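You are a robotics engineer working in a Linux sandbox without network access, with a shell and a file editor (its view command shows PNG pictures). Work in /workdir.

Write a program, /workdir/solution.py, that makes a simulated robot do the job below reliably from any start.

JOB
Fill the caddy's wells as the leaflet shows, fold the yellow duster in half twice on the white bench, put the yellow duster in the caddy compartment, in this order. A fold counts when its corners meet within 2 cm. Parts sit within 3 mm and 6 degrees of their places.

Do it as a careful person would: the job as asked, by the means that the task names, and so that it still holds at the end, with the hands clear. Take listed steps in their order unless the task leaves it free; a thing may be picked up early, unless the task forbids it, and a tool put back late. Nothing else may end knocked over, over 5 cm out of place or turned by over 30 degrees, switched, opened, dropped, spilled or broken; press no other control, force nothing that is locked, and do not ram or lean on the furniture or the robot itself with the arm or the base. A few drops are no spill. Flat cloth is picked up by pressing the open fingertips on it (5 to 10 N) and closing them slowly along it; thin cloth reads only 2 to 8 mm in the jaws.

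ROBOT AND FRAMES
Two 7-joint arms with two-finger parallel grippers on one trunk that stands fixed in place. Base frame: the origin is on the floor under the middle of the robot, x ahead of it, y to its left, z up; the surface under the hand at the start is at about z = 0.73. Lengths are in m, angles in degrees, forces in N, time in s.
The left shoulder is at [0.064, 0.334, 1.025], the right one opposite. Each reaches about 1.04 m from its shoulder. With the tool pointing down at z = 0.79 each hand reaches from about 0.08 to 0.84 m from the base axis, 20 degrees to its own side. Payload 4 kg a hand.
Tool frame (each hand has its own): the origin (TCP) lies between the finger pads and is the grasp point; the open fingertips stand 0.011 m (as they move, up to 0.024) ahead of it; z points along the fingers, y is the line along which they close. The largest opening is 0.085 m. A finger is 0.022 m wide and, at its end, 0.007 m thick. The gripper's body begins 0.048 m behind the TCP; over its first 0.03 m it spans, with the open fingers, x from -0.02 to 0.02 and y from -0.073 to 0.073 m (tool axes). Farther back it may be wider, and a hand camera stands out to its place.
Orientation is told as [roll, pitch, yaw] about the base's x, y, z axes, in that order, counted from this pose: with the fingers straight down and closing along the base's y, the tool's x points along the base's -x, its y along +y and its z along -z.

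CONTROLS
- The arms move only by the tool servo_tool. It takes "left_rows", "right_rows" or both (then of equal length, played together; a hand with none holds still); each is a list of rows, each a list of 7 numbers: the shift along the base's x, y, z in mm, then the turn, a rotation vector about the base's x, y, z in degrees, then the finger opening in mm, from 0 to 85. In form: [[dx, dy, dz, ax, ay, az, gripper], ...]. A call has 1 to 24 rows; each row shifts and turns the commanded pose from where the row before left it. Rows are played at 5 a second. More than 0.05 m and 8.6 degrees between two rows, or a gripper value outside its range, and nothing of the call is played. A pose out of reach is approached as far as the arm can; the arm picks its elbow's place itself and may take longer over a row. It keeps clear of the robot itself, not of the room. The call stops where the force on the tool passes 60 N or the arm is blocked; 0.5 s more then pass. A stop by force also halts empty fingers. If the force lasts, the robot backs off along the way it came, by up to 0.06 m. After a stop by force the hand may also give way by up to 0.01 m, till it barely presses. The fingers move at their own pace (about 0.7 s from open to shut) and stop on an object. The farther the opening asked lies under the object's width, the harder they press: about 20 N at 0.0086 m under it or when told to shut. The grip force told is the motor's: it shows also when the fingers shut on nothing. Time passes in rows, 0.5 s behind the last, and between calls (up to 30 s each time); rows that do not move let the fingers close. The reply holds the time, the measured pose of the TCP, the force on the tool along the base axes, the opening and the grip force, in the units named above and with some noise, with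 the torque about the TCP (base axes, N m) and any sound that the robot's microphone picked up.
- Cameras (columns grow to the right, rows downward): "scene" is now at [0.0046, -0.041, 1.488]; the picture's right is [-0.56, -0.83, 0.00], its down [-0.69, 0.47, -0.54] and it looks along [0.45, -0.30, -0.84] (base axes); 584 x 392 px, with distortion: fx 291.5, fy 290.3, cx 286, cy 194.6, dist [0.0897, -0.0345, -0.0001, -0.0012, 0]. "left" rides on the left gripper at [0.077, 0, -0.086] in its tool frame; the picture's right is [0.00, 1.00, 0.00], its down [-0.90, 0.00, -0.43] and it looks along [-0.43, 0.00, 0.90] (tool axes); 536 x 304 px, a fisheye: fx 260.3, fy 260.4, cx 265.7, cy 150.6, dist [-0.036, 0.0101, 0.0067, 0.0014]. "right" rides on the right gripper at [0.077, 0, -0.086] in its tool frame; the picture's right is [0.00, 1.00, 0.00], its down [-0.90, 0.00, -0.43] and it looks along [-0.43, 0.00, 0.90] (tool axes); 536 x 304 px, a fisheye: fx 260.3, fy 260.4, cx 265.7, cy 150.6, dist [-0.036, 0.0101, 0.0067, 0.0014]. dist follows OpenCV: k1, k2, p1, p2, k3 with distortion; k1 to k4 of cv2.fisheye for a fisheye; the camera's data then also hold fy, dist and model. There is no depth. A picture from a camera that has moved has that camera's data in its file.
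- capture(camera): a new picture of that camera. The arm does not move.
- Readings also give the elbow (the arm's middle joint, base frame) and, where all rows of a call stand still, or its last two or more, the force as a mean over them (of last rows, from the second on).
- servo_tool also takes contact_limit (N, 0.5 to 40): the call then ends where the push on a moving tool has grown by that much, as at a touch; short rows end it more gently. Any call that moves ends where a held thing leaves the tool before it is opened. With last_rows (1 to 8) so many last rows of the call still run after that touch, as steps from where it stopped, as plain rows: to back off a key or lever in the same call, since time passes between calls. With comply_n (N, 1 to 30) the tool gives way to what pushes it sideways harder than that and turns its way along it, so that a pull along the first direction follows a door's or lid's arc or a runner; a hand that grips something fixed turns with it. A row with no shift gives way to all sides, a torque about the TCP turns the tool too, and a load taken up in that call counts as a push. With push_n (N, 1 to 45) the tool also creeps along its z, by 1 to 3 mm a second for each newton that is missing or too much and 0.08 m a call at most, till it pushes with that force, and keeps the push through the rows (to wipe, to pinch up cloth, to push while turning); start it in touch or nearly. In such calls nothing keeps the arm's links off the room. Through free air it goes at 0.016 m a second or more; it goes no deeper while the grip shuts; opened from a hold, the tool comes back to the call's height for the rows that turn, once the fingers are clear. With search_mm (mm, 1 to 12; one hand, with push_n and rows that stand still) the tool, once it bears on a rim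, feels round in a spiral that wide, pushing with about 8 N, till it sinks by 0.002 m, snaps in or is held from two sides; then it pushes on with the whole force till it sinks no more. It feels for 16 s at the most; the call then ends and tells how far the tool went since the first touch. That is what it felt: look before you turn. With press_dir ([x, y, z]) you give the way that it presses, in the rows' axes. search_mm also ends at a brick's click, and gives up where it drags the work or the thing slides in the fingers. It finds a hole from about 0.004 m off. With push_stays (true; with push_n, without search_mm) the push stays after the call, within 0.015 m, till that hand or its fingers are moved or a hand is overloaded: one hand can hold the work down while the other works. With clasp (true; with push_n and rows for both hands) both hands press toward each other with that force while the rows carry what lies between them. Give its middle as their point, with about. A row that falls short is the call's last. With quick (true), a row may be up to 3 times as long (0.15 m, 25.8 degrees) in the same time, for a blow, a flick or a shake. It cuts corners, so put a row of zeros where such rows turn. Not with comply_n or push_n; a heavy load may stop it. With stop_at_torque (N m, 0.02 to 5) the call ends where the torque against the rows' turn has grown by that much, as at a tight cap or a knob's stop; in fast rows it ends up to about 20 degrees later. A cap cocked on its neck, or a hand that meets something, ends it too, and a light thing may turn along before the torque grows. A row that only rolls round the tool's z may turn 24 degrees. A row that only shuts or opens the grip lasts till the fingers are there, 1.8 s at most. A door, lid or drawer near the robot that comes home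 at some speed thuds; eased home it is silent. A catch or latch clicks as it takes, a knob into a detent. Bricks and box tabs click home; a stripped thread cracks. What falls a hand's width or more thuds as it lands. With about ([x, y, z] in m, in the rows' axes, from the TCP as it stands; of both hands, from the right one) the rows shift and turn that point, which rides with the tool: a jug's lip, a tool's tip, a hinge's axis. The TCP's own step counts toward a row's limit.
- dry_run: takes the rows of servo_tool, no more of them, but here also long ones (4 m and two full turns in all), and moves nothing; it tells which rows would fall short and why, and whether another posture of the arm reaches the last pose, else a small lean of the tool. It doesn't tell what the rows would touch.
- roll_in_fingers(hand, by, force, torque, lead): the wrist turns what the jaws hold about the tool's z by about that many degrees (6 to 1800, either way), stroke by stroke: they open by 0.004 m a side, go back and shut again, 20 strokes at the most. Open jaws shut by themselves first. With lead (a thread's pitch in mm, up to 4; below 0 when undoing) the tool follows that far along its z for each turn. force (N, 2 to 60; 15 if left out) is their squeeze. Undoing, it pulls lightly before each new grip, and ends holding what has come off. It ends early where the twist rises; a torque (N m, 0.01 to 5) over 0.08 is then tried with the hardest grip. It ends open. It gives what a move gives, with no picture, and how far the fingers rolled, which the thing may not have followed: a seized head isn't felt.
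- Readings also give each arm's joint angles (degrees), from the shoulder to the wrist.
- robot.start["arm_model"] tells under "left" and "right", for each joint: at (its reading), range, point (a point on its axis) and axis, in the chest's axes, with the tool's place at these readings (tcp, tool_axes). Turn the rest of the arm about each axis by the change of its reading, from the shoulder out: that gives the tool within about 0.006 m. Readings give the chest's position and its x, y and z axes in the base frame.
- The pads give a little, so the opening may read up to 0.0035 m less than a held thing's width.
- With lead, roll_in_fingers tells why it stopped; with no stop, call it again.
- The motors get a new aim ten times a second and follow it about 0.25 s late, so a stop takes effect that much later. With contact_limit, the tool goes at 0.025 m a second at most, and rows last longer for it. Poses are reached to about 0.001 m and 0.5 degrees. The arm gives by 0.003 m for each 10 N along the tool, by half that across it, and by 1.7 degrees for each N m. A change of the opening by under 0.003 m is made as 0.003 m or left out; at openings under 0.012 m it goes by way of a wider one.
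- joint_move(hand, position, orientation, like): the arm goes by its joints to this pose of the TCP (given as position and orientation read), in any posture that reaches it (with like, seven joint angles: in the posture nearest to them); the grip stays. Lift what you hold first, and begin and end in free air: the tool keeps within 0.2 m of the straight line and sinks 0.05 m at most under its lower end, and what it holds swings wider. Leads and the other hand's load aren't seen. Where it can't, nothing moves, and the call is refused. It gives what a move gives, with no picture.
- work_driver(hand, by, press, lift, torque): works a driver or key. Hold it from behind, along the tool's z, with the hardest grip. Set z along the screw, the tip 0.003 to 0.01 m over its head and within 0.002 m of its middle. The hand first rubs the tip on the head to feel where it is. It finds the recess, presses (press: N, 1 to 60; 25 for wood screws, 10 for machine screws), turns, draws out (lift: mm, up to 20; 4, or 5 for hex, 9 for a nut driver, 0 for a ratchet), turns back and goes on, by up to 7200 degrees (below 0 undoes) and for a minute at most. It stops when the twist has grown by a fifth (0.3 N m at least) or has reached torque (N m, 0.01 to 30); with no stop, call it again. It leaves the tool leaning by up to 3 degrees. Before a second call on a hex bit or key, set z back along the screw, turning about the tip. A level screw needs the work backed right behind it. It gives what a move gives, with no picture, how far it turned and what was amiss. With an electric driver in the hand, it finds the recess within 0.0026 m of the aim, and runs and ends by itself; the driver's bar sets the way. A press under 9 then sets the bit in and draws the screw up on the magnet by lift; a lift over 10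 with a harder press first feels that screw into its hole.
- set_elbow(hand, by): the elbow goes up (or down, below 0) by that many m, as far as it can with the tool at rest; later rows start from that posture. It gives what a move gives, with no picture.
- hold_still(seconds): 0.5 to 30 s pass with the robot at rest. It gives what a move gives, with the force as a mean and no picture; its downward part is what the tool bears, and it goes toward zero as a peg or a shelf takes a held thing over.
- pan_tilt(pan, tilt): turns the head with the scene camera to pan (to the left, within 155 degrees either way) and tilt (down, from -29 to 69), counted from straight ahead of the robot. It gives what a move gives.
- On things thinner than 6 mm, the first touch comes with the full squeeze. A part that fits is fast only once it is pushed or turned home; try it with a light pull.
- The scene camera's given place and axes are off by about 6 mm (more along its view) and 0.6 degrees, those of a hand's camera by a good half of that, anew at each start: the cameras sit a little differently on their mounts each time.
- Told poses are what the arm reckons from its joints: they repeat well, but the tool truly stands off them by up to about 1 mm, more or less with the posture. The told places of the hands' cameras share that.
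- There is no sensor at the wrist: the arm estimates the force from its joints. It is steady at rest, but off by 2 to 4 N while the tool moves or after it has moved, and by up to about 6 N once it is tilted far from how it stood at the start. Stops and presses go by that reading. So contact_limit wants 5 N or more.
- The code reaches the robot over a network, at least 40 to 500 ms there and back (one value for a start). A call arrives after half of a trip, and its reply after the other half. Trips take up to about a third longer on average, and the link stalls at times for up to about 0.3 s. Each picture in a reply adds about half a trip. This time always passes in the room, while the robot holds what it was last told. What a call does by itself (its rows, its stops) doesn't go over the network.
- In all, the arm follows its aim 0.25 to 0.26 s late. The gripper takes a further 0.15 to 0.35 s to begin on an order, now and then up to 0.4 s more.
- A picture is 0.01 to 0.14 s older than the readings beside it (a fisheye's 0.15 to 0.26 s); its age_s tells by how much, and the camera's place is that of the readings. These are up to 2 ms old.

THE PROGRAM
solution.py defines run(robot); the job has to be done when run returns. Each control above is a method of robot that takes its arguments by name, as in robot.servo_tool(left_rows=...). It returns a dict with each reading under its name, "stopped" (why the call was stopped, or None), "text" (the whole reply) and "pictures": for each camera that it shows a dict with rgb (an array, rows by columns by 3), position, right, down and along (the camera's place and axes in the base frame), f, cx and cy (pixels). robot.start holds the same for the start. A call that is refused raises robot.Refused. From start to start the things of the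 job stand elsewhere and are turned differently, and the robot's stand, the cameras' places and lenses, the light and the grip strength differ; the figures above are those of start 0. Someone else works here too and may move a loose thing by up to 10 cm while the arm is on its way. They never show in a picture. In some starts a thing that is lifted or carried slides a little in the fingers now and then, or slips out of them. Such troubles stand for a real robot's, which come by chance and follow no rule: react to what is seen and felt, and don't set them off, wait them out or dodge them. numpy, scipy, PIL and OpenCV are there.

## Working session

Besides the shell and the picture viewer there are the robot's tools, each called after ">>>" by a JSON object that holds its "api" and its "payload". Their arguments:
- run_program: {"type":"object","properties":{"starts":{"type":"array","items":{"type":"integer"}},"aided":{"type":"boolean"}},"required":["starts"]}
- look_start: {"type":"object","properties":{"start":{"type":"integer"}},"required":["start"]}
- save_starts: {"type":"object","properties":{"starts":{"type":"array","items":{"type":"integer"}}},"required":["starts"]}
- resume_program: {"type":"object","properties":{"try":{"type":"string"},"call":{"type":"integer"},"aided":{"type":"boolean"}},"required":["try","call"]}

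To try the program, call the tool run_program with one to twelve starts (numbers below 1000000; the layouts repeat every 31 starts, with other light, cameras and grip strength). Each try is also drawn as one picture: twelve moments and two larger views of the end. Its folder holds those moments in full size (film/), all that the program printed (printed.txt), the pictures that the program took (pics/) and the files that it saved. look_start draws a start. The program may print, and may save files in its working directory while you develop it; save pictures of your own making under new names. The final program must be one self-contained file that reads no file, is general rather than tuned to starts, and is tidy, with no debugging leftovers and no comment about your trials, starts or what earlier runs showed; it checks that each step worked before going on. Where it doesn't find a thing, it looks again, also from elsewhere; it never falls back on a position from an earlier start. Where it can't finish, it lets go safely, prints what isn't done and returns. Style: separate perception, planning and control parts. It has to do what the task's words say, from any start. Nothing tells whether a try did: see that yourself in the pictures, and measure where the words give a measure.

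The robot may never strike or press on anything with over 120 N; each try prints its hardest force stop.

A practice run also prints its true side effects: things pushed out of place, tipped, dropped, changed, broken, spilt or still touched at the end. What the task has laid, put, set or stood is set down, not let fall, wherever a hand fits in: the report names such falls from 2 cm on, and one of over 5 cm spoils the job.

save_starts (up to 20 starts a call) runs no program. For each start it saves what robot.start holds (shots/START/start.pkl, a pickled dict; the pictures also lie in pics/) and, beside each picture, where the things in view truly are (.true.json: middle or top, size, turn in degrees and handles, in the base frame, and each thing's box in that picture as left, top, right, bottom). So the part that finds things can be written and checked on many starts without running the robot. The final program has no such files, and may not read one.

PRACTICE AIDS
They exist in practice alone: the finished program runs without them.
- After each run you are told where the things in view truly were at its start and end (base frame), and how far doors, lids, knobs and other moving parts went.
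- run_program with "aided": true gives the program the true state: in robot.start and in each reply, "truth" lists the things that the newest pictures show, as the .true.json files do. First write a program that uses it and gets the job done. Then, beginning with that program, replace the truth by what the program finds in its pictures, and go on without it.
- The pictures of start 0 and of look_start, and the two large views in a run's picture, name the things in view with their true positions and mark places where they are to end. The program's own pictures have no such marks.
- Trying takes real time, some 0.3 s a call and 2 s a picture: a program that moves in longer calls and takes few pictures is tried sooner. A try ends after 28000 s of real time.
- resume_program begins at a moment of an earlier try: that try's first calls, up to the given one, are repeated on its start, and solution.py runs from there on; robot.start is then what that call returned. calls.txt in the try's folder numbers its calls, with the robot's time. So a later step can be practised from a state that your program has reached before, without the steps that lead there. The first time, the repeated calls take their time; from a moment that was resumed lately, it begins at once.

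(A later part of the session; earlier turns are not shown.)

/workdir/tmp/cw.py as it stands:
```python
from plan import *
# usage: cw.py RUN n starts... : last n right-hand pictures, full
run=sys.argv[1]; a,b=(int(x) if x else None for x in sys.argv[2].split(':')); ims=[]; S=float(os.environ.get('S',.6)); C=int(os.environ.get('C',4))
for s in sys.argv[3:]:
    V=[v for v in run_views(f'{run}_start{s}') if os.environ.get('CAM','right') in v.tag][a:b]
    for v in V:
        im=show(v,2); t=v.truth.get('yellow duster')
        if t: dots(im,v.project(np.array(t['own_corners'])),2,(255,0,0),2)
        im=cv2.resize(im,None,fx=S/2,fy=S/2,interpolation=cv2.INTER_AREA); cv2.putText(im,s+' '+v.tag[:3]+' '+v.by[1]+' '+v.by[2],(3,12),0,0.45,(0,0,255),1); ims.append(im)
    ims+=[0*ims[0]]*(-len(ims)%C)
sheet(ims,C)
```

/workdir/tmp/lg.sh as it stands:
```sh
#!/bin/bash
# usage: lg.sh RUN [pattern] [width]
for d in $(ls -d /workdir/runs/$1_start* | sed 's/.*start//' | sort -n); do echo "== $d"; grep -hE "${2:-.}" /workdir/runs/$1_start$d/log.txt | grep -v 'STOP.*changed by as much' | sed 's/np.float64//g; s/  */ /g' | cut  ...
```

>>> {"api": "run_program", "payload": {"starts": [0,1,9,12,2,3,5,6,10,28], "aided": true}}

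```text
start 0: the program ran to its end; ended at 306 s after 182 calls; force stops 0; side effects: none; picture: runs/032_start0/film.png
truly, at the start (base frame, m): wooden caddy middle [0.359, -0.197, 0.752], turned -90.0 degrees; green wax pot middle [0.449, -0.031, 0.752], turned -7.0 degrees; orange polish bottle middle [0.666, -0.066, 0.768], turned 56.0 degrees; blue polish bottle middle [0.438, -0.352, 0.768], turned -85.0 degrees; white swab tube middle [0.556, -0.043, 0.764], turned -9.0 degrees; red buffing brush middle [0.605, -0.049, 0.766], turned -137.0 degrees; yellow duster middle [0.426, -0.558, 0.73], its own corners [[0.309, -0.417, 0.731], [0.285, -0.665, 0.731], [0.535, -0.692, 0.731], [0.559, -0.444, 0.731]], 100% lying open; white bench top [0.497, -0.377, 0.73], turned -90.0 degrees; caddy compartment top [0.333, -0.197, 0.745], turned -90.0 degrees; polishing project board middle [0.402, -0.197, 0.734], turned -90.0 degrees; polishing kit leaflet middle [0.686, -0.347, 0.863], turned -90.0 degrees; primer can middle [0.717, -0.677, 0.809], turned -105.0 degrees
truly, at the end (base frame, m): wooden caddy middle [0.359, -0.197, 0.752], turned -90.0 degrees; green wax pot middle [0.449, -0.031, 0.752], turned -7.0 degrees; orange polish bottle middle [0.666, -0.066, 0.768], turned 56.0 degrees; blue polish bottle middle [0.438, -0.352, 0.768], turned -85.0 degrees; white swab tube middle [0.556, -0.043, 0.764], turned -9.0 degrees; red buffing brush middle [0.605, -0.049, 0.766], turned -137.0 degrees; yellow duster middle [0.318, -0.201, 0.752], its own corners [[0.371, -0.129, 0.746], [0.369, -0.131, 0.746], [0.375, -0.159, 0.746], [0.351, -0.133, 0.747]], 25% lying open; white bench top [0.497, -0.377, 0.73], turned -90.0 degrees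; caddy compartment top [0.333, -0.197, 0.745], turned -90.0 degrees; polishing project board middle [0.402, -0.197, 0.734], turned -90.0 degrees; polishing kit leaflet middle [0.687, -0.347, 0.863], turned -90.0 degrees

start 1: the program ran to its end; ended at 311 s after 161 calls; force stops 0; side effects: none; picture: runs/032_start1/film.png
truly, at the start (base frame, m): wooden caddy middle [0.352, -0.287, 0.752], turned 88.0 degrees; green wax pot middle [0.541, -0.376, 0.752], turned 41.0 degrees; orange polish bottle middle [0.411, -0.096, 0.777], turned -179.0 degrees; blue polish bottle middle [0.642, -0.033, 0.768], turned 83.0 degrees; white swab tube middle [0.521, -0.048, 0.764], turned -32.0 degrees; red buffing brush middle [0.354, -0.093, 0.775], turned -44.0 degrees; yellow duster middle [0.419, -0.504, 0.73], its own corners [[0.291, -0.373, 0.731], [0.286, -0.622, 0.731], [0.539, -0.629, 0.731], [0.543, -0.38, 0.73]], 100% lying open; white bench top [0.497, -0.377, 0.73], turned -90.0 degrees; caddy compartment top [0.378, -0.288, 0.745], turned 88.0 degrees; polishing project board middle [0.385, -0.198, 0.734], turned -88.0 degrees; light switch rocker middle [0.784, -0.2, 1.193], turned to 7.0 degrees (shut -7.0, open 7.0); primer can middle [0.717, -0.677, 0.809], turned -105.0 degrees; polishing kit leaflet middle [0.686, -0.347, 0.863], turned -90.0 degrees; door lever middle [0.822, 0.161, 1.021], turned to -0.0 degrees (shut 0.0, open 40.0)
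truly, at the end (base frame, m): wooden caddy middle [0.352, -0.287, 0.752], turned 88.0 degrees; green wax pot middle [0.508, -0.406, 0.752], turned 30.0 degrees; orange polish bottle middle [0.411, -0.096, 0.777], turned -179.0 degrees; blue polish bottle middle [0.642, -0.033, 0.768], turned 83.0 degrees; white swab tube middle [0.521, -0.048, 0.764], turned -32.0 degrees; red buffing brush middle [0.354, -0.093, 0.775], turned -44.0 degrees; yellow duster middle [0.385, -0.294, 0.753], its own corners [[0.446, -0.23, 0.746], [0.439, -0.234, 0.746], [0.438, -0.253, 0.746], [0.43, -0.228, 0.746]], 27% lying open; white bench top [0.497, -0.377, 0.73], turned -90.0 degrees; caddy compartment top [0.378, -0.288, 0.745], turned 88.0 degrees; polishing project board middle [0.385, -0.198, 0.734], turned -88.0 degrees; polishing kit leaflet middle [0.687, -0.347, 0.863], turned -90.0 degrees
truly, parts that move: light switch rocker turns from -7 (shut) to 7 (open) degrees: 7 at the start, 7 to 7 on the way, 7 at the end; door lever turns from 0 (shut) to 40 (open) degrees: -0 at the start, -0 to -0 on the way, -0 at the end

start 9: the program ran to its end; ended at 164 s after 88 calls; force stops 0; side effects: none; picture: runs/032_start9/film.png
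truly, at the start (base frame, m): wooden caddy middle [0.359, -0.147, 0.752], turned -90.0 degrees; green wax pot middle [0.631, -0.03, 0.752], turned 121.0 degrees; orange polish bottle middle [0.544, -0.193, 0.777], turned -107.0 degrees; blue polish bottle middle [0.548, -0.304, 0.768], turned 176.0 degrees; white swab tube middle [0.49, -0.303, 0.764], turned 134.0 degrees; red buffing brush middle [0.547, 0.034, 0.766], turned 18.0 degrees; yellow duster middle [0.434, -0.493, 0.73], its own corners [[0.301, -0.368, 0.731], [0.306, -0.617, 0.731], [0.558, -0.614, 0.731], [0.553, -0.365, 0.731]], 100% lying open; white bench top [0.497, -0.327, 0.73], turned -90.0 degrees; caddy compartment top [0.333, -0.147, 0.745], turned -90.0 degrees; primer can middle [0.717, -0.627, 0.809], turned -105.0 degrees; polishing project board middle [0.402, -0.147, 0.734], turned -90.0 degrees; polishing kit leaflet middle [0.686, -0.297, 0.863], turned -90.0 degrees; silicone tub middle [0.697, -0.807, 0.78], turned -76.0 degrees
truly, at the end (base frame, m): wooden caddy middle [0.359, -0.147, 0.752], turned -90.0 degrees; green wax pot middle [0.631, -0.03, 0.752], turned 121.0 degrees; orange polish bottle middle [0.544, -0.193, 0.777], turned -107.0 degrees; blue polish bottle middle [0.548, -0.304, 0.768], turned 176.0 degrees; white swab tube middle [0.49, -0.303, 0.764], turned 134.0 degrees; red buffing brush middle [0.547, 0.034, 0.766], turned 18.0 degrees; yellow duster middle [0.297, -0.487, 0.731], its own corners [[0.176, -0.556, 0.726], [0.424, -0.539, 0.732], [0.42, -0.539, 0.731], [0.172, -0.544, 0.724]], 53% lying open; white bench top [0.497, -0.327, 0.73], turned -90.0 degrees; caddy compartment top [0.333, -0.147, 0.745], turned -90.0 degrees; polishing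 project board middle [0.402, -0.147, 0.734], turned -90.0 degrees

start 12: the program ran to its end; ended at 306 s after 174 calls; force stops 0; side effects: none; picture: runs/032_start12/film.png
truly, at the start (base frame, m): wooden caddy middle [0.361, -0.156, 0.752], turned -86.0 degrees; green wax pot middle [0.54, -0.376, 0.752], turned 121.0 degrees; orange polish bottle middle [0.397, -0.323, 0.777], turned -166.0 degrees; blue polish bottle middle [0.558, -0.096, 0.777], turned -123.0 degrees; white swab tube middle [0.526, -0.252, 0.773], turned -177.0 degrees; red buffing brush middle [0.695, -0.056, 0.766], turned -179.0 degrees; yellow duster middle [0.418, -0.571, 0.73], its own corners [[0.281, -0.45, 0.731], [0.294, -0.699, 0.731], [0.546, -0.688, 0.731], [0.533, -0.44, 0.731]], 100% lying open; white bench top [0.497, -0.377, 0.73], turned -90.0 degrees; caddy compartment top [0.335, -0.158, 0.745], turned -86.0 degrees; polishing project board middle [0.402, -0.197, 0.734], turned -90.0 degrees; polishing kit leaflet middle [0.686, -0.347, 0.863], turned -90.0 degrees; door lever middle [0.822, 0.162, 1.021], turned to -0.0 degrees (shut 0.0, open 40.0)
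truly, at the end (base frame, m): wooden caddy middle [0.361, -0.156, 0.752], turned -86.0 degrees; green wax pot middle [0.54, -0.376, 0.752], turned 121.0 degrees; orange polish bottle middle [0.397, -0.323, 0.777], turned -166.0 degrees; blue polish bottle middle [0.558, -0.096, 0.777], turned -123.0 degrees; white swab tube middle [0.526, -0.252, 0.773], turned -177.0 degrees; red buffing brush middle [0.695, -0.056, 0.766], turned -179.0 degrees; yellow duster middle [0.323, -0.162, 0.755], its own corners [[0.375, -0.092, 0.746], [0.376, -0.099, 0.746], [0.378, -0.133, 0.746], [0.358, -0.095, 0.746]], 25% lying open; white bench top [0.497, -0.377, 0.73], turned -90.0 degrees; caddy compartment top [0.335, -0.158, 0.745], turned -86.0 degrees; polishing project board middle [0.402, -0.197, 0.734], turned -90.0 degrees; polishing kit leaflet middle [0.686, -0.347, 0.863], turned -90.0 degrees
truly, parts that move: door lever turns from 0 (shut) to 40 (open) degrees: -0 at the start, -0 to -0 on the way, -0 at the end

start 2: the program ran to its end; ended at 196 s after 115 calls; force stops 0; side effects: none; picture: runs/032_start2/film.png
truly, at the start (base frame, m): wooden caddy middle [0.429, 0.079, 0.752], turned -45.0 degrees; green wax pot middle [0.595, 0.13, 0.761], turned 44.0 degrees; orange polish bottle middle [0.691, 0.091, 0.769], turned 111.0 degrees; blue polish bottle middle [0.387, 0.252, 0.768], turned -53.0 degrees; white swab tube middle [0.528, 0.381, 0.764], turned 61.0 degrees; red buffing brush middle [0.641, 0.055, 0.766], turned 117.0 degrees; yellow duster middle [0.687, -0.095, 0.73], its own corners [[0.504, -0.093, 0.731], [0.678, -0.273, 0.731], [0.861, -0.099, 0.731], [0.688, 0.08, 0.73]], 100% lying open; white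 bench top [0.653, 0.049, 0.73], turned -45.0 degrees; caddy compartment top [0.41, 0.061, 0.745], turned -45.0 degrees; polishing project board middle [0.459, 0.11, 0.734], turned -45.0 degrees; polishing kit leaflet middle [0.766, 0.204, 0.863], turned -45.0 degrees; door lever middle [0.503, 0.66, 1.021], turned to -0.0 degrees (shut 0.0, open 40.0)
truly, at the end (base frame, m): wooden caddy middle [0.429, 0.079, 0.752], turned -45.0 degrees; green wax pot middle [0.595, 0.13, 0.761], turned 44.0 degrees; orange polish bottle middle [0.691, 0.09, 0.768], turned 111.0 degrees; blue polish bottle middle [0.387, 0.252, 0.768], turned -53.0 degrees; white swab tube middle [0.528, 0.381, 0.764], turned 61.0 degrees; red buffing brush middle [0.641, 0.055, 0.766], turned 117.0 degrees; yellow duster middle [0.62, -0.064, 0.735], its own corners [[0.727, -0.018, 0.735], [0.68, -0.102, 0.731], [0.675, -0.083, 0.731], [0.708, -0.038, 0.732]], 33% lying open; white bench top [0.653, 0.049, 0.73], turned -45.0 degrees; caddy compartment top [0.41, 0.061, 0.745], turned -45.0 degrees; polishing kit leaflet middle [0.766, 0.204, 0.863], turned -45.0 degrees; door lever middle [0.503, 0.66, 1.021], turned to -0.0 degrees (shut 0.0, open 40.0); polishing project board middle [0.459, 0.11, 0.734], turned -45.0 degrees; primer can middle [1.021, -0.007, 0.809], turned -60.0 degrees; light switch rocker middle [0.731, 0.377, 1.193], turned to 7.0 degrees (shut -7.0, open 7.0)
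truly, parts that move: door lever turns from 0 (shut) to 40 (open) degrees: -0 at the start, -0 to -0 on the way, -0 at the end; light switch rocker turns from -7 (shut) to 7 (open) degrees: 7 at the start, 7 to 7 on the way, 7 at the end

start 3: the program ran to its end; ended at 316 s after 158 calls; force stops 0; side effects: none; picture: runs/032_start3/film.png
truly, at the start (base frame, m): wooden caddy middle [0.499, 0.15, 0.752], turned -45.0 degrees; green wax pot middle [0.642, 0.446, 0.752], turned -157.0 degrees; orange polish bottle middle [0.726, 0.141, 0.768], turned 148.0 degrees; blue polish bottle middle [0.539, 0.412, 0.768], turned 24.0 degrees; white swab tube middle [0.697, 0.222, 0.773], turned -72.0 degrees; red buffing brush middle [0.6, 0.298, 0.775], turned -128.0 degrees; yellow duster middle [0.758, -0.025, 0.73], its own corners [[0.575, -0.023, 0.731], [0.749, -0.202, 0.731], [0.932, -0.029, 0.731], [0.758, 0.151, 0.731]], 100% lying open; white bench top [0.724, 0.12, 0.73], turned -45.0 degrees; caddy compartment top [0.481, 0.132, 0.745], turned -45.0 degrees; polishing project board middle [0.53, 0.18, 0.734], turned -45.0 degrees; light switch rocker middle [0.802, 0.448, 1.193], turned to 7.0 degrees (shut -7.0, open 7.0); polishing kit leaflet middle [0.836, 0.275, 0.863], turned -45.0 degrees; door lever middle [0.573, 0.731, 1.021], turned to -0.0 degrees (shut 0.0, open 40.0)
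truly, at the end (base frame, m): wooden caddy middle [0.499, 0.15, 0.752], turned -45.0 degrees; green wax pot middle [0.642, 0.446, 0.752], turned -157.0 degrees; orange polish bottle middle [0.726, 0.141, 0.768], turned 148.0 degrees; blue polish bottle middle [0.539, 0.412, 0.768], turned 24.0 degrees; white swab tube middle [0.697, 0.222, 0.773], turned -72.0 degrees; red buffing brush middle [0.6, 0.298, 0.775], turned -128.0 degrees; yellow duster middle [0.466, 0.122, 0.752], its own corners [[0.451, 0.208, 0.746], [0.459, 0.209, 0.746], [0.488, 0.187, 0.746], [0.444, 0.196, 0.748]], 26% lying open; white bench top [0.724, 0.12, 0.73], turned -45.0 degrees; caddy compartment top [0.481, 0.132, 0.745], turned -45.0 degrees; polishing project board middle [0.53, 0.18, 0.734], turned -45.0 degrees; door middle [0.369, 0.935, 0.999], turned to 0.0 degrees (shut 0.0, open 100.0); polishing kit leaflet middle [0.836, 0.275, 0.863], turned -45.0 degrees; door lever middle [0.573, 0.731, 1.021], turned to -0.0 degrees (shut 0.0, open 40.0)
truly, parts that move: light switch rocker turns from -7 (shut) to 7 (open) degrees: 7 at the start, 7 to 7 on the way, 7 at the end; door lever turns from 0 (shut) to 40 (open) degrees: -0 at the start, -0 to -0 on the way, -0 at the end; door turns from 0 (shut) to 100 (open) degrees: 0 at the start, 0 to 0 on the way, 0 at the end

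start 5: the program ran to its end; ended at 278 s after 156 calls; force stops 0; side effects: none; picture: runs/032_start5/film.png
truly, at the start (base frame, m): wooden caddy middle [0.524, -0.027, 0.752], turned 52.0 degrees; green wax pot middle [0.4, 0.176, 0.761], turned -137.0 degrees; orange polish bottle middle [0.674, 0.102, 0.777], turned -123.0 degrees; blue polish bottle middle [0.454, 0.232, 0.777], turned -1.0 degrees; white swab tube middle [0.554, 0.341, 0.764], turned 157.0 degrees; red buffing brush middle [0.437, 0.125, 0.775], turned -113.0 degrees; yellow duster middle [0.723, -0.131, 0.73], its own corners [[0.54, -0.129, 0.731], [0.713, -0.308, 0.731], [0.897, -0.135, 0.731], [0.723, 0.045, 0.731]], 100% lying open; white bench top [0.689, 0.014, 0.73], turned -45.0 degrees; caddy compartment top [0.545, -0.043, 0.745], turned 52.0 degrees; light switch rocker middle [0.766, 0.342, 1.193], turned to 7.0 degrees (shut -7.0, open 7.0); polishing project board middle [0.479, 0.078, 0.734], turned -46.0 degrees; polishing kit leaflet middle [0.801, 0.169, 0.863], turned -45.0 degrees; door lever middle [0.538, 0.625, 1.021], turned to -0.0 degrees (shut 0.0, open 40.0)
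truly, at the end (base frame, m): wooden caddy middle [0.524, -0.027, 0.752], turned 52.0 degrees; green wax pot middle [0.4, 0.176, 0.761], turned -137.0 degrees; orange polish bottle middle [0.674, 0.102, 0.777], turned -123.0 degrees; blue polish bottle middle [0.454, 0.232, 0.777], turned -1.0 degrees; white swab tube middle [0.554, 0.341, 0.764], turned 157.0 degrees; red buffing brush middle [0.437, 0.125, 0.775], turned -113.0 degrees; yellow duster middle [0.548, -0.055, 0.751], its own corners [[0.626, -0.028, 0.749], [0.637, -0.042, 0.747], [0.622, -0.05, 0.746], [0.616, -0.03, 0.75]], 28% lying open; white bench top [0.689, 0.014, 0.73], turned -45.0 degrees; caddy compartment top [0.545, -0.043, 0.745], turned 52.0 degrees; polishing project board middle [0.479, 0.078, 0.734], turned -46.0 degrees; door lever middle [0.538, 0.625, 1.021], turned to -0.0 degrees (shut 0.0, open 40.0); polishing kit leaflet middle [0.801, 0.169, 0.863], turned -45.0 degrees; light switch rocker middle [0.766, 0.342, 1.193], turned to 7.0 degrees (shut -7.0, open 7.0); door middle [0.334, 0.829, 0.999], turned to 0.0 degrees (shut 0.0, open 100.0)
truly, parts that move: light switch rocker turns from -7 (shut) to 7 (open) degrees: 7 at the start, 7 to 7 on the way, 7 at the end; door lever turns from 0 (shut) to 40 (open) degrees: -0 at the start, -0 to -0 on the way, -0 at the end; door turns from 0 (shut) to 100 (open) degrees: 0 at the start, 0 to 0 on the way, 0 at the end

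start 6: the program ran to its end; ended at 282 s after 176 calls; force stops 0; side effects: none; picture: runs/032_start6/film.png
truly, at the start (base frame, m): wooden caddy middle [0.395, 0.069, 0.752], turned -139.0 degrees; green wax pot middle [0.518, 0.237, 0.761], turned -45.0 degrees; orange polish bottle middle [0.68, 0.077, 0.744], turned 38.0 degrees; blue polish bottle middle [0.637, 0.041, 0.768], turned -30.0 degrees; white swab tube middle [0.513, 0.354, 0.764], turned 151.0 degrees; red buffing brush middle [0.574, 0.421, 0.766], turned 15.0 degrees; yellow duster middle [0.696, -0.146, 0.73], its own corners [[0.514, -0.165, 0.731], [0.707, -0.323, 0.731], [0.869, -0.13, 0.731], [0.676, 0.027, 0.731]], 100% lying open; white bench top [0.653, 0.049, 0.73], turned -45.0 degrees; caddy compartment top [0.378, 0.089, 0.745], turned -139.0 degrees; polishing project board middle [0.459, 0.11, 0.734], turned -45.0 degrees; polishing kit leaflet middle [0.766, 0.204, 0.863], turned -45.0 degrees; door lever middle [0.503, 0.66, 1.021], turned to -0.0 degrees (shut 0.0, open 40.0)
truly, at the end (base frame, m): wooden caddy middle [0.395, 0.069, 0.752], turned -139.0 degrees; green wax pot middle [0.518, 0.237, 0.761], turned -45.0 degrees; orange polish bottle middle [0.68, 0.077, 0.744], turned 38.0 degrees; blue polish bottle middle [0.637, 0.041, 0.768], turned -30.0 degrees; white swab tube middle [0.513, 0.354, 0.764], turned 151.0 degrees; red buffing brush middle [0.574, 0.421, 0.766], turned 15.0 degrees; yellow duster middle [0.365, 0.1, 0.754], its own corners [[0.456, 0.113, 0.746], [0.448, 0.117, 0.746], [0.426, 0.09, 0.746], [0.441, 0.111, 0.748]], 25% lying open; white bench top [0.653, 0.049, 0.73], turned -45.0 degrees; caddy compartment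 top [0.378, 0.089, 0.745], turned -139.0 degrees; polishing project board middle [0.459, 0.11, 0.734], turned -45.0 degrees; door lever middle [0.503, 0.66, 1.021], turned to -0.0 degrees (shut 0.0, open 40.0); polishing kit leaflet middle [0.766, 0.204, 0.863], turned -45.0 degrees; light switch rocker middle [0.731, 0.377, 1.193], turned to 7.0 degrees (shut -7.0, open 7.0)
truly, parts that move: door lever turns from 0 (shut) to 40 (open) degrees: -0 at the start, -0 to -0 on the way, -0 at the end; light switch rocker turns from -7 (shut) to 7 (open) degrees: 7 at the start, 7 to 7 on the way, 7 at the end

start 10: the program ran to its end; ended at 294 s after 156 calls; force stops 0; side effects: none; picture: runs/032_start10/film.png
truly, at the start (base frame, m): wooden caddy middle [0.483, 0.09, 0.752], turned 137.0 degrees; green wax pot middle [0.581, 0.247, 0.761], turned 18.0 degrees; orange polish bottle middle [0.729, 0.122, 0.768], turned -156.0 degrees; blue polish bottle middle [0.477, 0.358, 0.768], turned -59.0 degrees; white swab tube middle [0.554, 0.303, 0.773], turned 163.0 degrees; red buffing brush middle [0.559, 0.419, 0.766], turned 62.0 degrees; yellow duster middle [0.732, -0.137, 0.73], its own corners [[0.549, -0.132, 0.731], [0.719, -0.314, 0.731], [0.905, -0.144, 0.731], [0.735, 0.038, 0.731]], 100% lying open; white bench top [0.689, 0.085, 0.73], turned -45.0 degrees; caddy compartment top [0.501, 0.109, 0.745], turned 137.0 degrees; polishing project board middle [0.494, 0.145, 0.734], turned -45.0 degrees; light switch rocker middle [0.766, 0.413, 1.193], turned to 7.0 degrees (shut -7.0, open 7.0); polishing kit leaflet middle [0.801, 0.239, 0.863], turned -45.0 degrees
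truly, at the end (base frame, m): wooden caddy middle [0.483, 0.09, 0.752], turned 137.0 degrees; green wax pot middle [0.581, 0.247, 0.761], turned 18.0 degrees; orange polish bottle middle [0.729, 0.122, 0.768], turned -156.0 degrees; blue polish bottle middle [0.477, 0.358, 0.768], turned -59.0 degrees; white swab tube middle [0.554, 0.303, 0.773], turned 163.0 degrees; red buffing brush middle [0.559, 0.419, 0.766], turned 62.0 degrees; yellow duster middle [0.474, 0.11, 0.759], its own corners [[0.381, 0.144, 0.762], [0.42, 0.099, 0.746], [0.513, 0.17, 0.745], [0.467, 0.166, 0.753]], 31% lying open; white bench top [0.689, 0.085, 0.73], turned -45.0 degrees; caddy compartment top [0.501, 0.109, 0.745], turned 137.0 degrees; polishing project board middle [0.494, 0.145, 0.734], turned -45.0 degrees; door middle [0.334, 0.899, 0.999], turned to 0.0 degrees (shut 0.0, open 100.0); polishing kit leaflet middle [0.801, 0.239, 0.863], turned -45.0 degrees; door lever middle [0.538, 0.695, 1.021], turned to -0.0 degrees (shut 0.0, open 40.0)
truly, parts that move: light switch rocker turns from -7 (shut) to 7 (open) degrees: 7 at the start, 7 to 7 on the way, 7 at the end; door turns from 0 (shut) to 100 (open) degrees: 0 at the start, 0 to 0 on the way, 0 at the end; door lever turns from 0 (shut) to 40 (open) degrees: -0 at the start, -0 to -0 on the way, -0 at the end

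start 28: the program ran to its end; ended at 351 s after 168 calls; force stops 0; side effects: none; picture: runs/032_start28/film.png
truly, at the start (base frame, m): wooden caddy middle [0.418, 0.131, 0.752], turned -135.0 degrees; green wax pot middle [0.509, 0.294, 0.761], turned 111.0 degrees; orange polish bottle middle [0.558, 0.24, 0.777], turned -136.0 degrees; blue polish bottle middle [0.447, 0.354, 0.777], turned -46.0 degrees; white swab tube middle [0.526, 0.382, 0.764], turned 10.0 degrees; red buffing brush middle [0.638, 0.127, 0.766], turned -71.0 degrees; yellow duster middle [0.687, -0.025, 0.73], its own corners [[0.504, -0.023, 0.731], [0.678, -0.202, 0.731], [0.861, -0.029, 0.731], [0.688, 0.151, 0.731]], 100% lying open; white bench top [0.653, 0.12, 0.73], turned -45.0 degrees; caddy compartment top [0.399, 0.15, 0.745], turned -135.0 degrees; polishing kit leaflet middle [0.766, 0.275, 0.863], turned -45.0 degrees; light switch rocker middle [0.731, 0.448, 1.193], turned to 7.0 degrees (shut -7.0, open 7.0); polishing project board middle [0.428, 0.184, 0.734], turned -46.0 degrees; door lever middle [0.503, 0.731, 1.021], turned to -0.0 degrees (shut 0.0, open 40.0)
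truly, at the end (base frame, m): wooden caddy middle [0.418, 0.131, 0.752], turned -135.0 degrees; green wax pot middle [0.509, 0.294, 0.761], turned 111.0 degrees; orange polish bottle middle [0.558, 0.24, 0.777], turned -136.0 degrees; blue polish bottle middle [0.447, 0.354, 0.777], turned -46.0 degrees; white swab tube middle [0.526, 0.382, 0.764], turned 10.0 degrees; red buffing brush middle [0.638, 0.127, 0.766], turned -71.0 degrees; yellow duster middle [0.385, 0.171, 0.763], its own corners [[0.406, 0.265, 0.753], [0.397, 0.177, 0.746], [0.457, 0.154, 0.746], [0.45, 0.174, 0.746]], 24% lying open; white bench top [0.653, 0.12, 0.73], turned -45.0 degrees; caddy compartment top [0.399, 0.15, 0.745], turned -135.0 degrees; polishing project board middle [0.428, 0.184, 0.734], turned -46.0 degrees; door middle [0.298, 0.935, 0.999], turned to 0.0 degrees (shut 0.0, open 100.0); door lever middle [0.503, 0.731, 1.021], turned to -0.0 degrees (shut 0.0, open 40.0); polishing kit leaflet middle [0.766, 0.275, 0.863], turned -45.0 degrees
truly, parts that move: light switch rocker turns from -7 (shut) to 7 (open) degrees: 7 at the start, 7 to 7 on the way, 7 at the end; door lever turns from 0 (shut) to 40 (open) degrees: -0 at the start, -0 to -0 on the way, -0 at the end; door turns from 0 (shut) to 100 (open) degrees: 0 at the start, 0 to 0 on the way, 0 at the end
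```

```bash
cd /workdir; tmp/lg.sh 032 'VAR|swung|TO EDGE|pushed|FACES|CLAMP|clamped|fold2|hang3|REL end|SETBACK|DRY|STOP|SHORT [0-9]|REARR|REFUSED' 130 | cut -d' ' -f3- | sed 's/REL //'
```

```text
VAR (-0.18, 0.021)
swung (-322 -201 -5) (-74 -183 2) (-77 -182 1) (-324 -190 -7) max 250 top 11 gap 11
TO EDGE [ 0.8937 -8.7488 0. ]
FACES (-304 -135) (18, -1, 12) [0.998 0.0626 0. ]
clamped (-323 -200 5) (-74 -183 2) (-77 -182 1) (-325 -189 4) max 251 top 11 
CLAMP 2.2 [1.4 1.3 1.7]
fold2 (-73 -185 2) (-72 -184 2) (-77 -183 1) (-75 -178 3) max 7 top 16 
pushed (-198 -200 2) (-197 -197 2) (-201 -197 1) (-200 -192 3) max 8 top 13 
FACES (-304 -139) (18, -1, 12) [1. 0.0032 0. ]
clamped (-198 -200 2) (-197 -197 2) (-201 -197 1) (-201 -192 3) max 9 top 23 
CLAMP 11.1 [0.1 2.4 0.6]
hang3 (-215 -197 30) (-220 -200 33) (-243 -197 45) (-211 -168 34) max 45 top 163 
end (-126 248 16) (-128 246 16) (-122 218 16) (-146 244 17) max 35 top 39 

VAR (-0.18, 0.018)
swung (-322 -211 -2) (-73 -198 2) (-74 -196 1) (-323 -205 -3) max 250 top 13 gap 6
TO EDGE [1.9512 0. 0. ]
FACES (-304 -148) (18, -1, 0) [0.9989 0.047 0. ]
clamped (-323 -211 4) (-73 -198 2) (-74 -196 1) (-323 -204 4) max 250 top 13 
CLAMP 2.0 [-2.1 2.2 -2.4]
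fold2 (-70 -198 2) (-73 -199 2) (-76 -197 1) (-74 -193 3) max 6 top 16 
pushed (-195 -200 3) (-196 -199 2) (-199 -197 1) (-198 -194 4) max 7 top 14 
FACES (-304 -140) (18, -1, 12) [ 1. -0.0025 0. ]
STOP 142 servo_tool stopped in row 1 (right hand): the held thing left the tool; the commanded pose is now the measured one
clamped (-198 -198 2) (-201 -199 2) (-205 -197 1) (-207 -188 4) max 14 top 22 
CLAMP 4.0 [-2.2 1. 0.7]
hang3 (-229 -197 34) (-236 -194 37) (-240 -192 43) (-211 -176 39) max 33 top 163 
end (-51 147 16) (-58 143 16) (-59 124 16) (-67 149 16) max 26 top 39 

VAR (-0.18, 0.021)
swung (-328 -122 -20) (-87 -121 1) (-80 -108 1) (-323 -114 -16) max 249 top 18 gap 14
TO EDGE [9.1139 0. 0. ]
FACES (-304 -54) (18, -1, 0) [ 0.9996 -0.028 0. ]
clamped (-329 -108 -21) (-92 -124 1) (-80 -108 1) (-323 -103 -5) max 250 top 19 
CLAMP 2.9 [-0.7 2. 1.1]
fold2 (5 -100 5) (-88 -126 1) (-78 -109 1) (-23 -100 2) max 96 top 23 
SETBACK the duster's far side is out of reach

VAR (-0.18, 0.018)
swung (-321 -133 -2) (-71 -114 2) (-74 -112 1) (-322 -123 -3) max 251 top 11 gap 10
TO EDGE [ 2.0777 -0. 0. ]
FACES (-304 -66) (18, -1, 0) [0.9983 0.0586 0. ]
clamped (-321 -132 4) (-71 -114 2) (-74 -112 1) (-322 -123 3) max 251 top 11 
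CLAMP 2.0 [-0.5 -1.6 2. ]
fold2 (-63 -120 2) (-69 -124 2) (-74 -123 1) (-67 -112 3) max 13 top 18 
pushed (-192 -120 2) (-196 -124 2) (-199 -123 1) (-196 -112 4) max 12 top 15 
REARRANGE [ 57. 61. 93. 74. -62. 100. -25.]
REARRANGED [ 30. 35. 14. 73. -8. 73. -61.] 
FACES (-304 -61) (18, -1, 0) [ 1. -0.0093 0. ]
clamped (-190 -108 2) (-197 -124 2) (-201 -123 1) (-197 -98 4) max 26 top 23 
CLAMP 10.8 [-1.9 -2.1 0.8]
hang3 (-209 -101 19) (-212 -115 24) (-230 -121 37) (-211 -87 24) max 41 top 156 
end (-131 255 16) (-124 250 16) (-120 214 16) (-144 252 18) max 45 top 39 

VAR (-0.18, 0.024)
swung (-322 -224 -3) (-73 -207 2) (-77 -207 1) (-325 -212 -4) max 253 top 11 gap 12
TO EDGE [-1.4925 -0. 0. ]
FACES (-304 -159) (18, -1, 0) [0.9983 0.0591 0. ]
clamped (-322 -224 4) (-73 -207 2) (-77 -207 1) (-325 -211 3) max 252 top 11 
CLAMP 2.0 [-0.5 -1.2 1.7]
fold2 (-72 -208 3) (-69 -209 2) (-75 -209 1) (-77 -199 4) max 13 top 17 
pushed (-197 -209 2) (-195 -209 1) (-199 -209 1) (-202 -199 4) max 13 top 15 
FACES (-304 -154) (18, -1, 0) [0.9994 0.0356 0. ]
clamped (-198 -199 3) (-199 -211 1) (-205 -212 1) (-204 -189 4) max 24 top 23 
CLAMP 2.8 [-0.3 -2.7 4.5]
hang3 (-217 -193 31) (-225 -212 35) (-242 -209 47) (-214 -186 41) max 37 top 168 
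end (-74 15 19) (-76 -3 17) (-93 2 16) (-83 21 20) max 24 top 39 

VAR (-0.155, 0.021)
swung (-297 -161 1) (-48 -144 2) (-50 -142 1) (-298 -150 1) max 250 top 13 gap 11
TO EDGE [-26.756 0. 0. ]
TO EDGE [-2.6526 0. 0. ]
FACES (-304 -95) (18, -1, 0) [0.9996 0.0276 0. ]
clamped (-325 -158 5) (-75 -151 2) (-77 -148 1) (-326 -146 4) max 251 top 10 
CLAMP 2.0 [0.5 0.9 0.1]
fold2 (-70 -153 3) (-74 -152 2) (-78 -148 1) (-75 -144 4) max 10 top 15 
pushed (-192 -153 3) (-194 -151 2) (-197 -148 1) (-195 -144 4) max 9 top 14 
pushed (-198 -153 3) (-199 -150 2) (-204 -147 1) (-202 -144 4) max 10 top 9 
REARRANGE [ 49. 33. 58. 91. -29. 72. -33.]
REARRANGED [ 16. 25. 4. 89. -2. 66. -58.] 
FACES (-304 -90) (18, -1, 0) [ 0.9999 -0.0136 0. ]
clamped (-197 -151 3) (-199 -148 2) (-203 -145 1) (-203 -142 4) max 10 top 34 
CLAMP 10.1 [-0.4 0.4 -0.2]
hang3 (-227 -142 23) (-229 -140 25) (-240 -140 38) (-221 -129 33) max 22 top 160 
end (-94 185 16) (-97 193 16) (-132 190 16) (-106 194 18) max 38 top 41 

VAR (-0.18, 0.021)
swung (-321 -229 -4) (-73 -212 2) (-77 -212 1) (-325 -217 -6) max 252 top 11 gap 12
TO EDGE [ -0.2105 -30.0379 0. ]
SETBACK there is no way to take the duster at the bench's edge
EXC (); log('DONE') | ~~~~~~~~~~~~^^ | File "solution.py", line 2326, in fold_again | grip, way = self.take_by_faces(hand, 

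VAR (-0.18, 0.018)
swung (-317 -159 -1) (-69 -137 2) (-70 -134 1) (-318 -150 -1) max 249 top 13 gap 9
TO EDGE [-0.059 -0. 0. ]
FACES (-304 -94) (18, -1, 0) [0.997 0.0768 0. ]
clamped (-317 -159 3) (-69 -137 2) (-70 -134 1) (-319 -149 4) max 250 top 13 
CLAMP 1.9 [-1.3 1.3 1.5]
fold2 (-59 -139 3) (-64 -148 2) (-68 -144 1) (-66 -133 4) max 15 top 16 
pushed (-193 -139 3) (-194 -146 2) (-198 -143 1) (-198 -133 4) max 14 top 15 
REARRANGE [ 46. 37. 50. 81. -29. 75. -39.]
REARRANGED [ 24. 31. 12. 80. -7. 70. -57.] 
FACES (-304 -85) (18, -1, 0) [ 0.9999 -0.0133 0. ]
clamped (-195 -143 3) (-199 -151 2) (-204 -148 1) (-203 -138 4) max 14 top 26 
CLAMP 9.6 [-2.1 -0.5 0.5]
hang3 (-211 -97 1) (-216 -100 1) (-216 -151 41) (-216 -89 31) max 67 top 161 
end (-176 260 32) (-180 200 16) (-64 185 15) (-100 214 23) max 136 top 58 

VAR (-0.155, 0.024)
swung (-301 -193 1) (-51 -184 2) (-52 -182 1) (-301 -184 1) max 250 top 14 gap 8
TO EDGE [-27.0191 -17.1104 0. ]
TO EDGE [-3.822 0. 0. ]
FACES (-304 -146) (18, -1, 22) [1. 0.0051 0. ]
clamped (-327 -208 4) (-77 -207 2) (-78 -204 1) (-327 -198 3) max 250 top 12 
CLAMP 2.1 [-2.8 -0.8 4.3]
fold2 (-72 -207 3) (-76 -207 2) (-78 -204 1) (-74 -200 4) max 8 top 17 
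pushed (-200 -207 3) (-201 -205 2) (-204 -203 1) (-203 -200 4) max 8 top 10 
FACES (-304 -146) (18, -1, 12) [1. 0.0088 0. ]
clamped (-200 -206 3) (-201 -204 2) (-203 -202 1) (-204 -200 4) max 7 top 36 
CLAMP 10.5 [-3. -1.1 0. ]
hang3 (-222 -203 31) (-238 -204 35) (-241 -206 46) (-205 -168 39) max 53 top 164 
end (-122 285 16) (-121 278 16) (-119 244 16) (-139 282 16) max 43 top 46 

VAR (-0.18, 0.024)
swung (-321 -120 -3) (-72 -105 2) (-74 -103 1) (-323 -111 -4) max 251 top 12 gap 9
TO EDGE [-3.347 -0. 0. ]
FACES (-304 -54) (18, -1, 0) [0.9987 0.05 0. ]
clamped (-322 -120 4) (-72 -105 2) (-74 -103 1) (-322 -110 4) max 250 top 12 
CLAMP 2.0 [-0.7 -1.6 -0.3]
fold2 (-72 -110 3) (-74 -107 2) (-78 -106 1) (-76 -102 4) max 10 top 15 
pushed (-194 -110 3) (-195 -106 2) (-198 -106 1) (-198 -102 4) max 10 top 14 
REARRANGE [ -11. 43. -68. 86. -139. -78. 75.]
REARRANGED [ 30. 26. 5. 88. -2. 66. -68.] 
FACES (-304 -50) (18, -1, 0) [0.9997 0.0254 0. ]
clamped (-194 -109 3) (-194 -105 2) (-197 -105 1) (-199 -101 4) max 9 top 29 
CLAMP 10.9 [-0.6 -2. 0.4]
hang3 (-206 -68 1) (-207 -70 1) (-225 -102 35) (-193 -71 30) max 51 top 157 
end (-72 277 23) (-141 221 16) (-115 163 16) (-105 182 16) max 122 top 66 
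```

```bash
cd /workdir && S=.6 C=5 python3 tmp/cw.py 032 -7:-2 0 12 3 10 28 6
```

```text
(no output)
```

View /workdir/tmp/a.png

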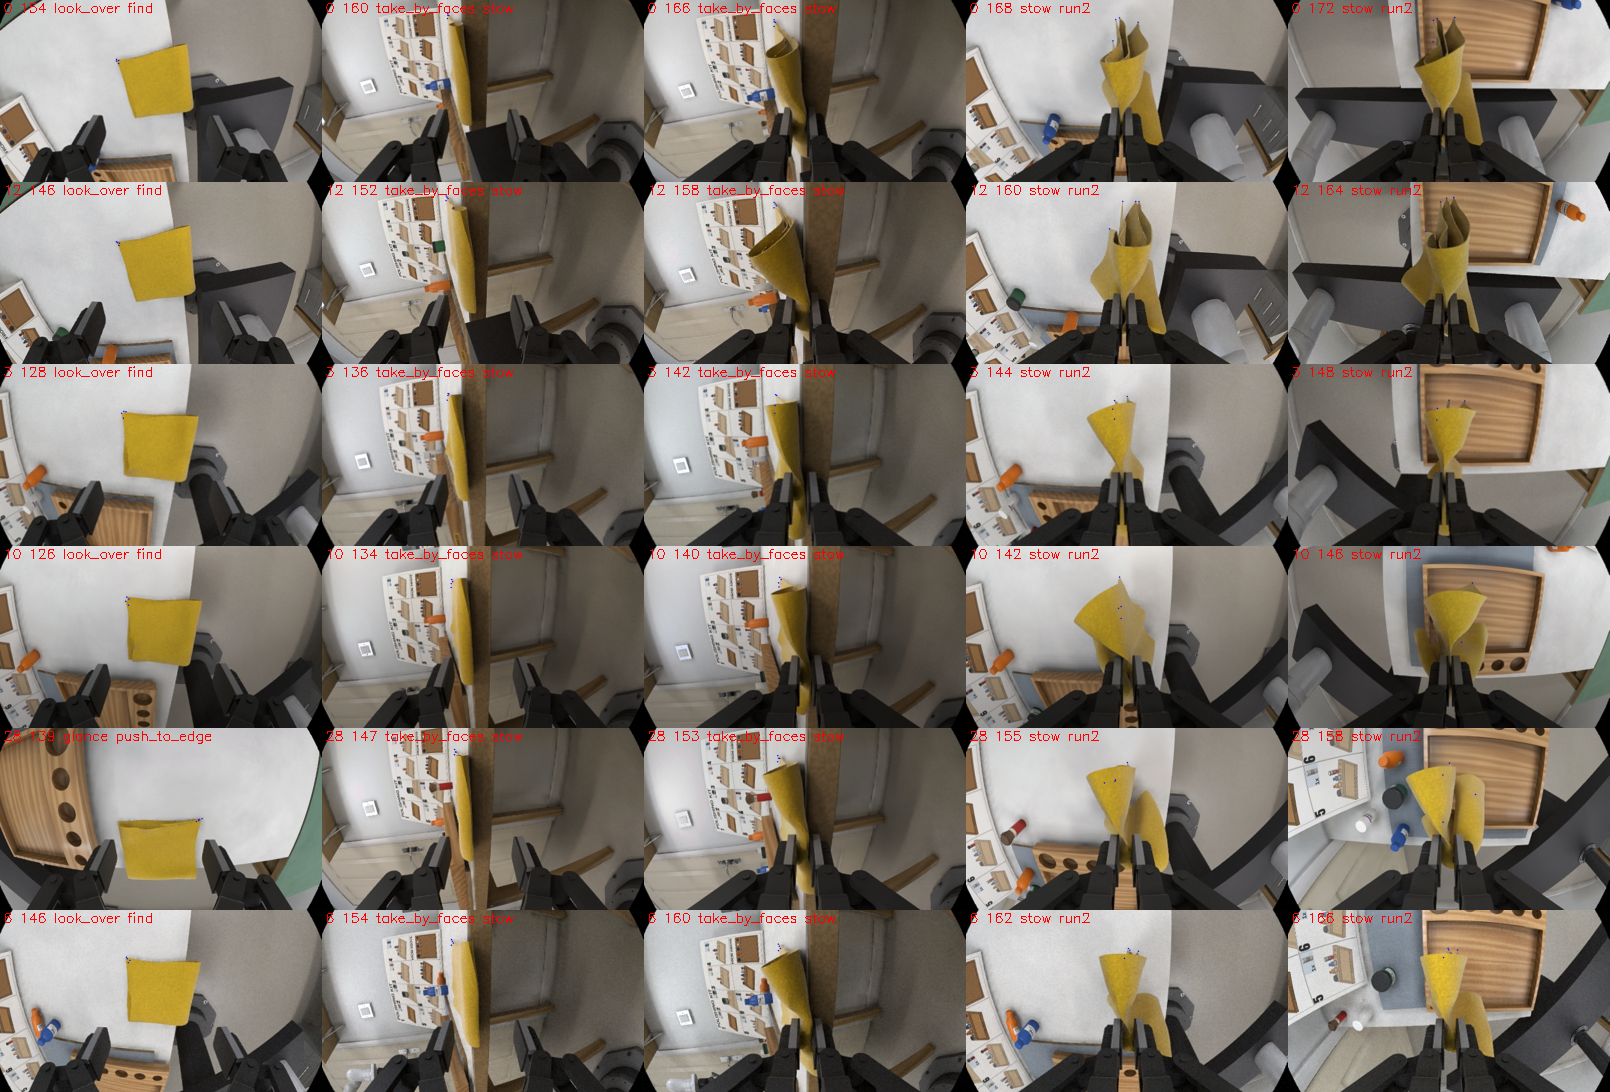

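```bash
cd /workdir && grep -E 'FLANKS|REL|WAY|FIRM|FIND|STOP' runs/032_start2/log.txt | cut -c1-170 | head -20; tmp/lg.sh 032 'FLANKS|fold1' 120 | grep -v == | cut -d' ' -f3- ; S=.7 C=4 python3 tmp/cw.py 032 -8: 2
```

```text
  51.3 FIND 1 (array([1, 1, 0, 1]), '(-209 -243) (40 -249) (46 0) (-204 4)', array([-0., -0., -0., -3.]))
  53.8 FIND 2 (array([1, 1, 0, 1]), '(-209 -243) (41 -250) (46 0) (-204 4)', array([ 0., -0., -0., -3.]))
  73.0 FIND 1 (array([1, 1, 0, 1]), '(-217 -250) (32 -256) (37 -6) (-213 -3)', array([-1., -0., -0., -3.]))
  75.4 FIND 2 (array([1, 1, 0, 1]), '(-217 -250) (32 -256) (37 -6) (-213 -3)', array([-1.,  0.,  0., -3.]))
  75.4 REL dragged (-215 -3 1) (-218 -252 1) (35 -258 1) (37 -9 1) max 357 top 2 
  85.3 REL flat (-215 -3 1) (-218 -252 1) (35 -258 1) (37 -9 1) max 357 top 2 
 108.5 FIRM [2.3, 2.0]
 109.5 FLANKS [103. 106. 105. 107.]
 109.5 REL pinched (-197 -3 1) (-202 -252 1) (16 -259 1) (16 -9 1) max 332 top 17 [104, 109, 108, 109]
 111.8 WAY 0
 131.6 REL fold1 (-297 -7 2) (-296 -257 1) (-284 -262 1) (-289 -15 1) max 256 top 21 gap 13
 151.6 FIND 1 (array([1, 1, 1, 1]), '(-311 -116) (-88 -120) (-80 5) (-303 4)', array([-27.,   2., -27.,  -3.]))
 151.6 REL swung (-328 -122 -20) (-87 -121 1) (-80 -108 1) (-323 -114 -16) max 249 top 18 gap 14
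 160.9 REL low (-328 -122 -20) (-87 -121 1) (-80 -108 1) (-323 -114 -16) max 249 top 18 
 171.8 REL clamped (-329 -108 -21) (-92 -124 1) (-80 -108 1) (-323 -103 -5) max 250 top 19 
 182.1 REL laid2 (-129 -117 37) (-89 -126 1) (-78 -108 1) (-115 -110 23) max 63 top 37 
 193.6 FIND 1 (array([1, 1, 0, 1]), '(-171 -120) (4 -98) (-40 24) (-167 10)', array([51.,  6.,  3.,  6.]))
 196.1 FIND 2 (array([1, 1, 0, 1]), '(-171 -120) (4 -98) (-41 24) (-169 10)', array([51.,  6.,  4.,  5.]))
 196.1 REL fold2 (5 -100 5) (-88 -126 1) (-78 -109 1) (-23 -100 2) max 96 top 23 
FLANKS [105.5 107. 109. 107.5]
REL fold1 (-290 -83 1) (-291 -333 2) (-288 -328 1) (-281 -84 1) max 250 top 20 gap 9
FLANKS [102.5 105.5 109. 106.5]
REL fold1 (-289 -99 1) (-289 -349 2) (-282 -346 1) (-284 -101 1) max 250 top 21 gap 7
FLANKS [103. 106. 105. 107.]
REL fold1 (-297 -7 2) (-296 -257 1) (-284 -262 1) (-289 -15 1) max 256 top 21 gap 13
FLANKS [105. 106. 108.5 106.5]
REL fold1 (-290 -16 1) (-289 -265 2) (-286 -262 1) (-282 -16 1) max 250 top 19 gap 7
FLANKS [105. 105. 109.5 106. ]
REL fold1 (-284 -107 1) (-289 -357 2) (-286 -354 1) (-272 -106 1) max 252 top 19 gap 12
FLANKS [105.5 106. 109.5 105. ]
REL fold1 (-267 -45 1) (-265 -295 2) (-260 -290 1) (-257 -45 1) max 250 top 18 gap 9
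FLANKS [105. 104.5 109. 106. ]
REL fold1 (-292 -114 1) (-289 -363 2) (-286 -357 1) (-282 -113 1) max 250 top 20 gap 10
FLANKS [105. 105.5 108.5 106.5]
REL fold1 (-289 -37 1) (-288 -287 1) (-283 -284 1) (-281 -40 1) max 250 top 19 gap 8
FLANKS [105. 106.5 109. 106.5]
REL fold1 (-265 -83 1) (-265 -333 1) (-259 -330 1) (-256 -84 1) max 250 top 21 gap 9
FLANKS [106. 105.5 109. 107. ]
REL fold1 (-288 -4 1) (-289 -254 2) (-286 -250 1) (-280 -6 1) max 250 top 21 gap 8
```

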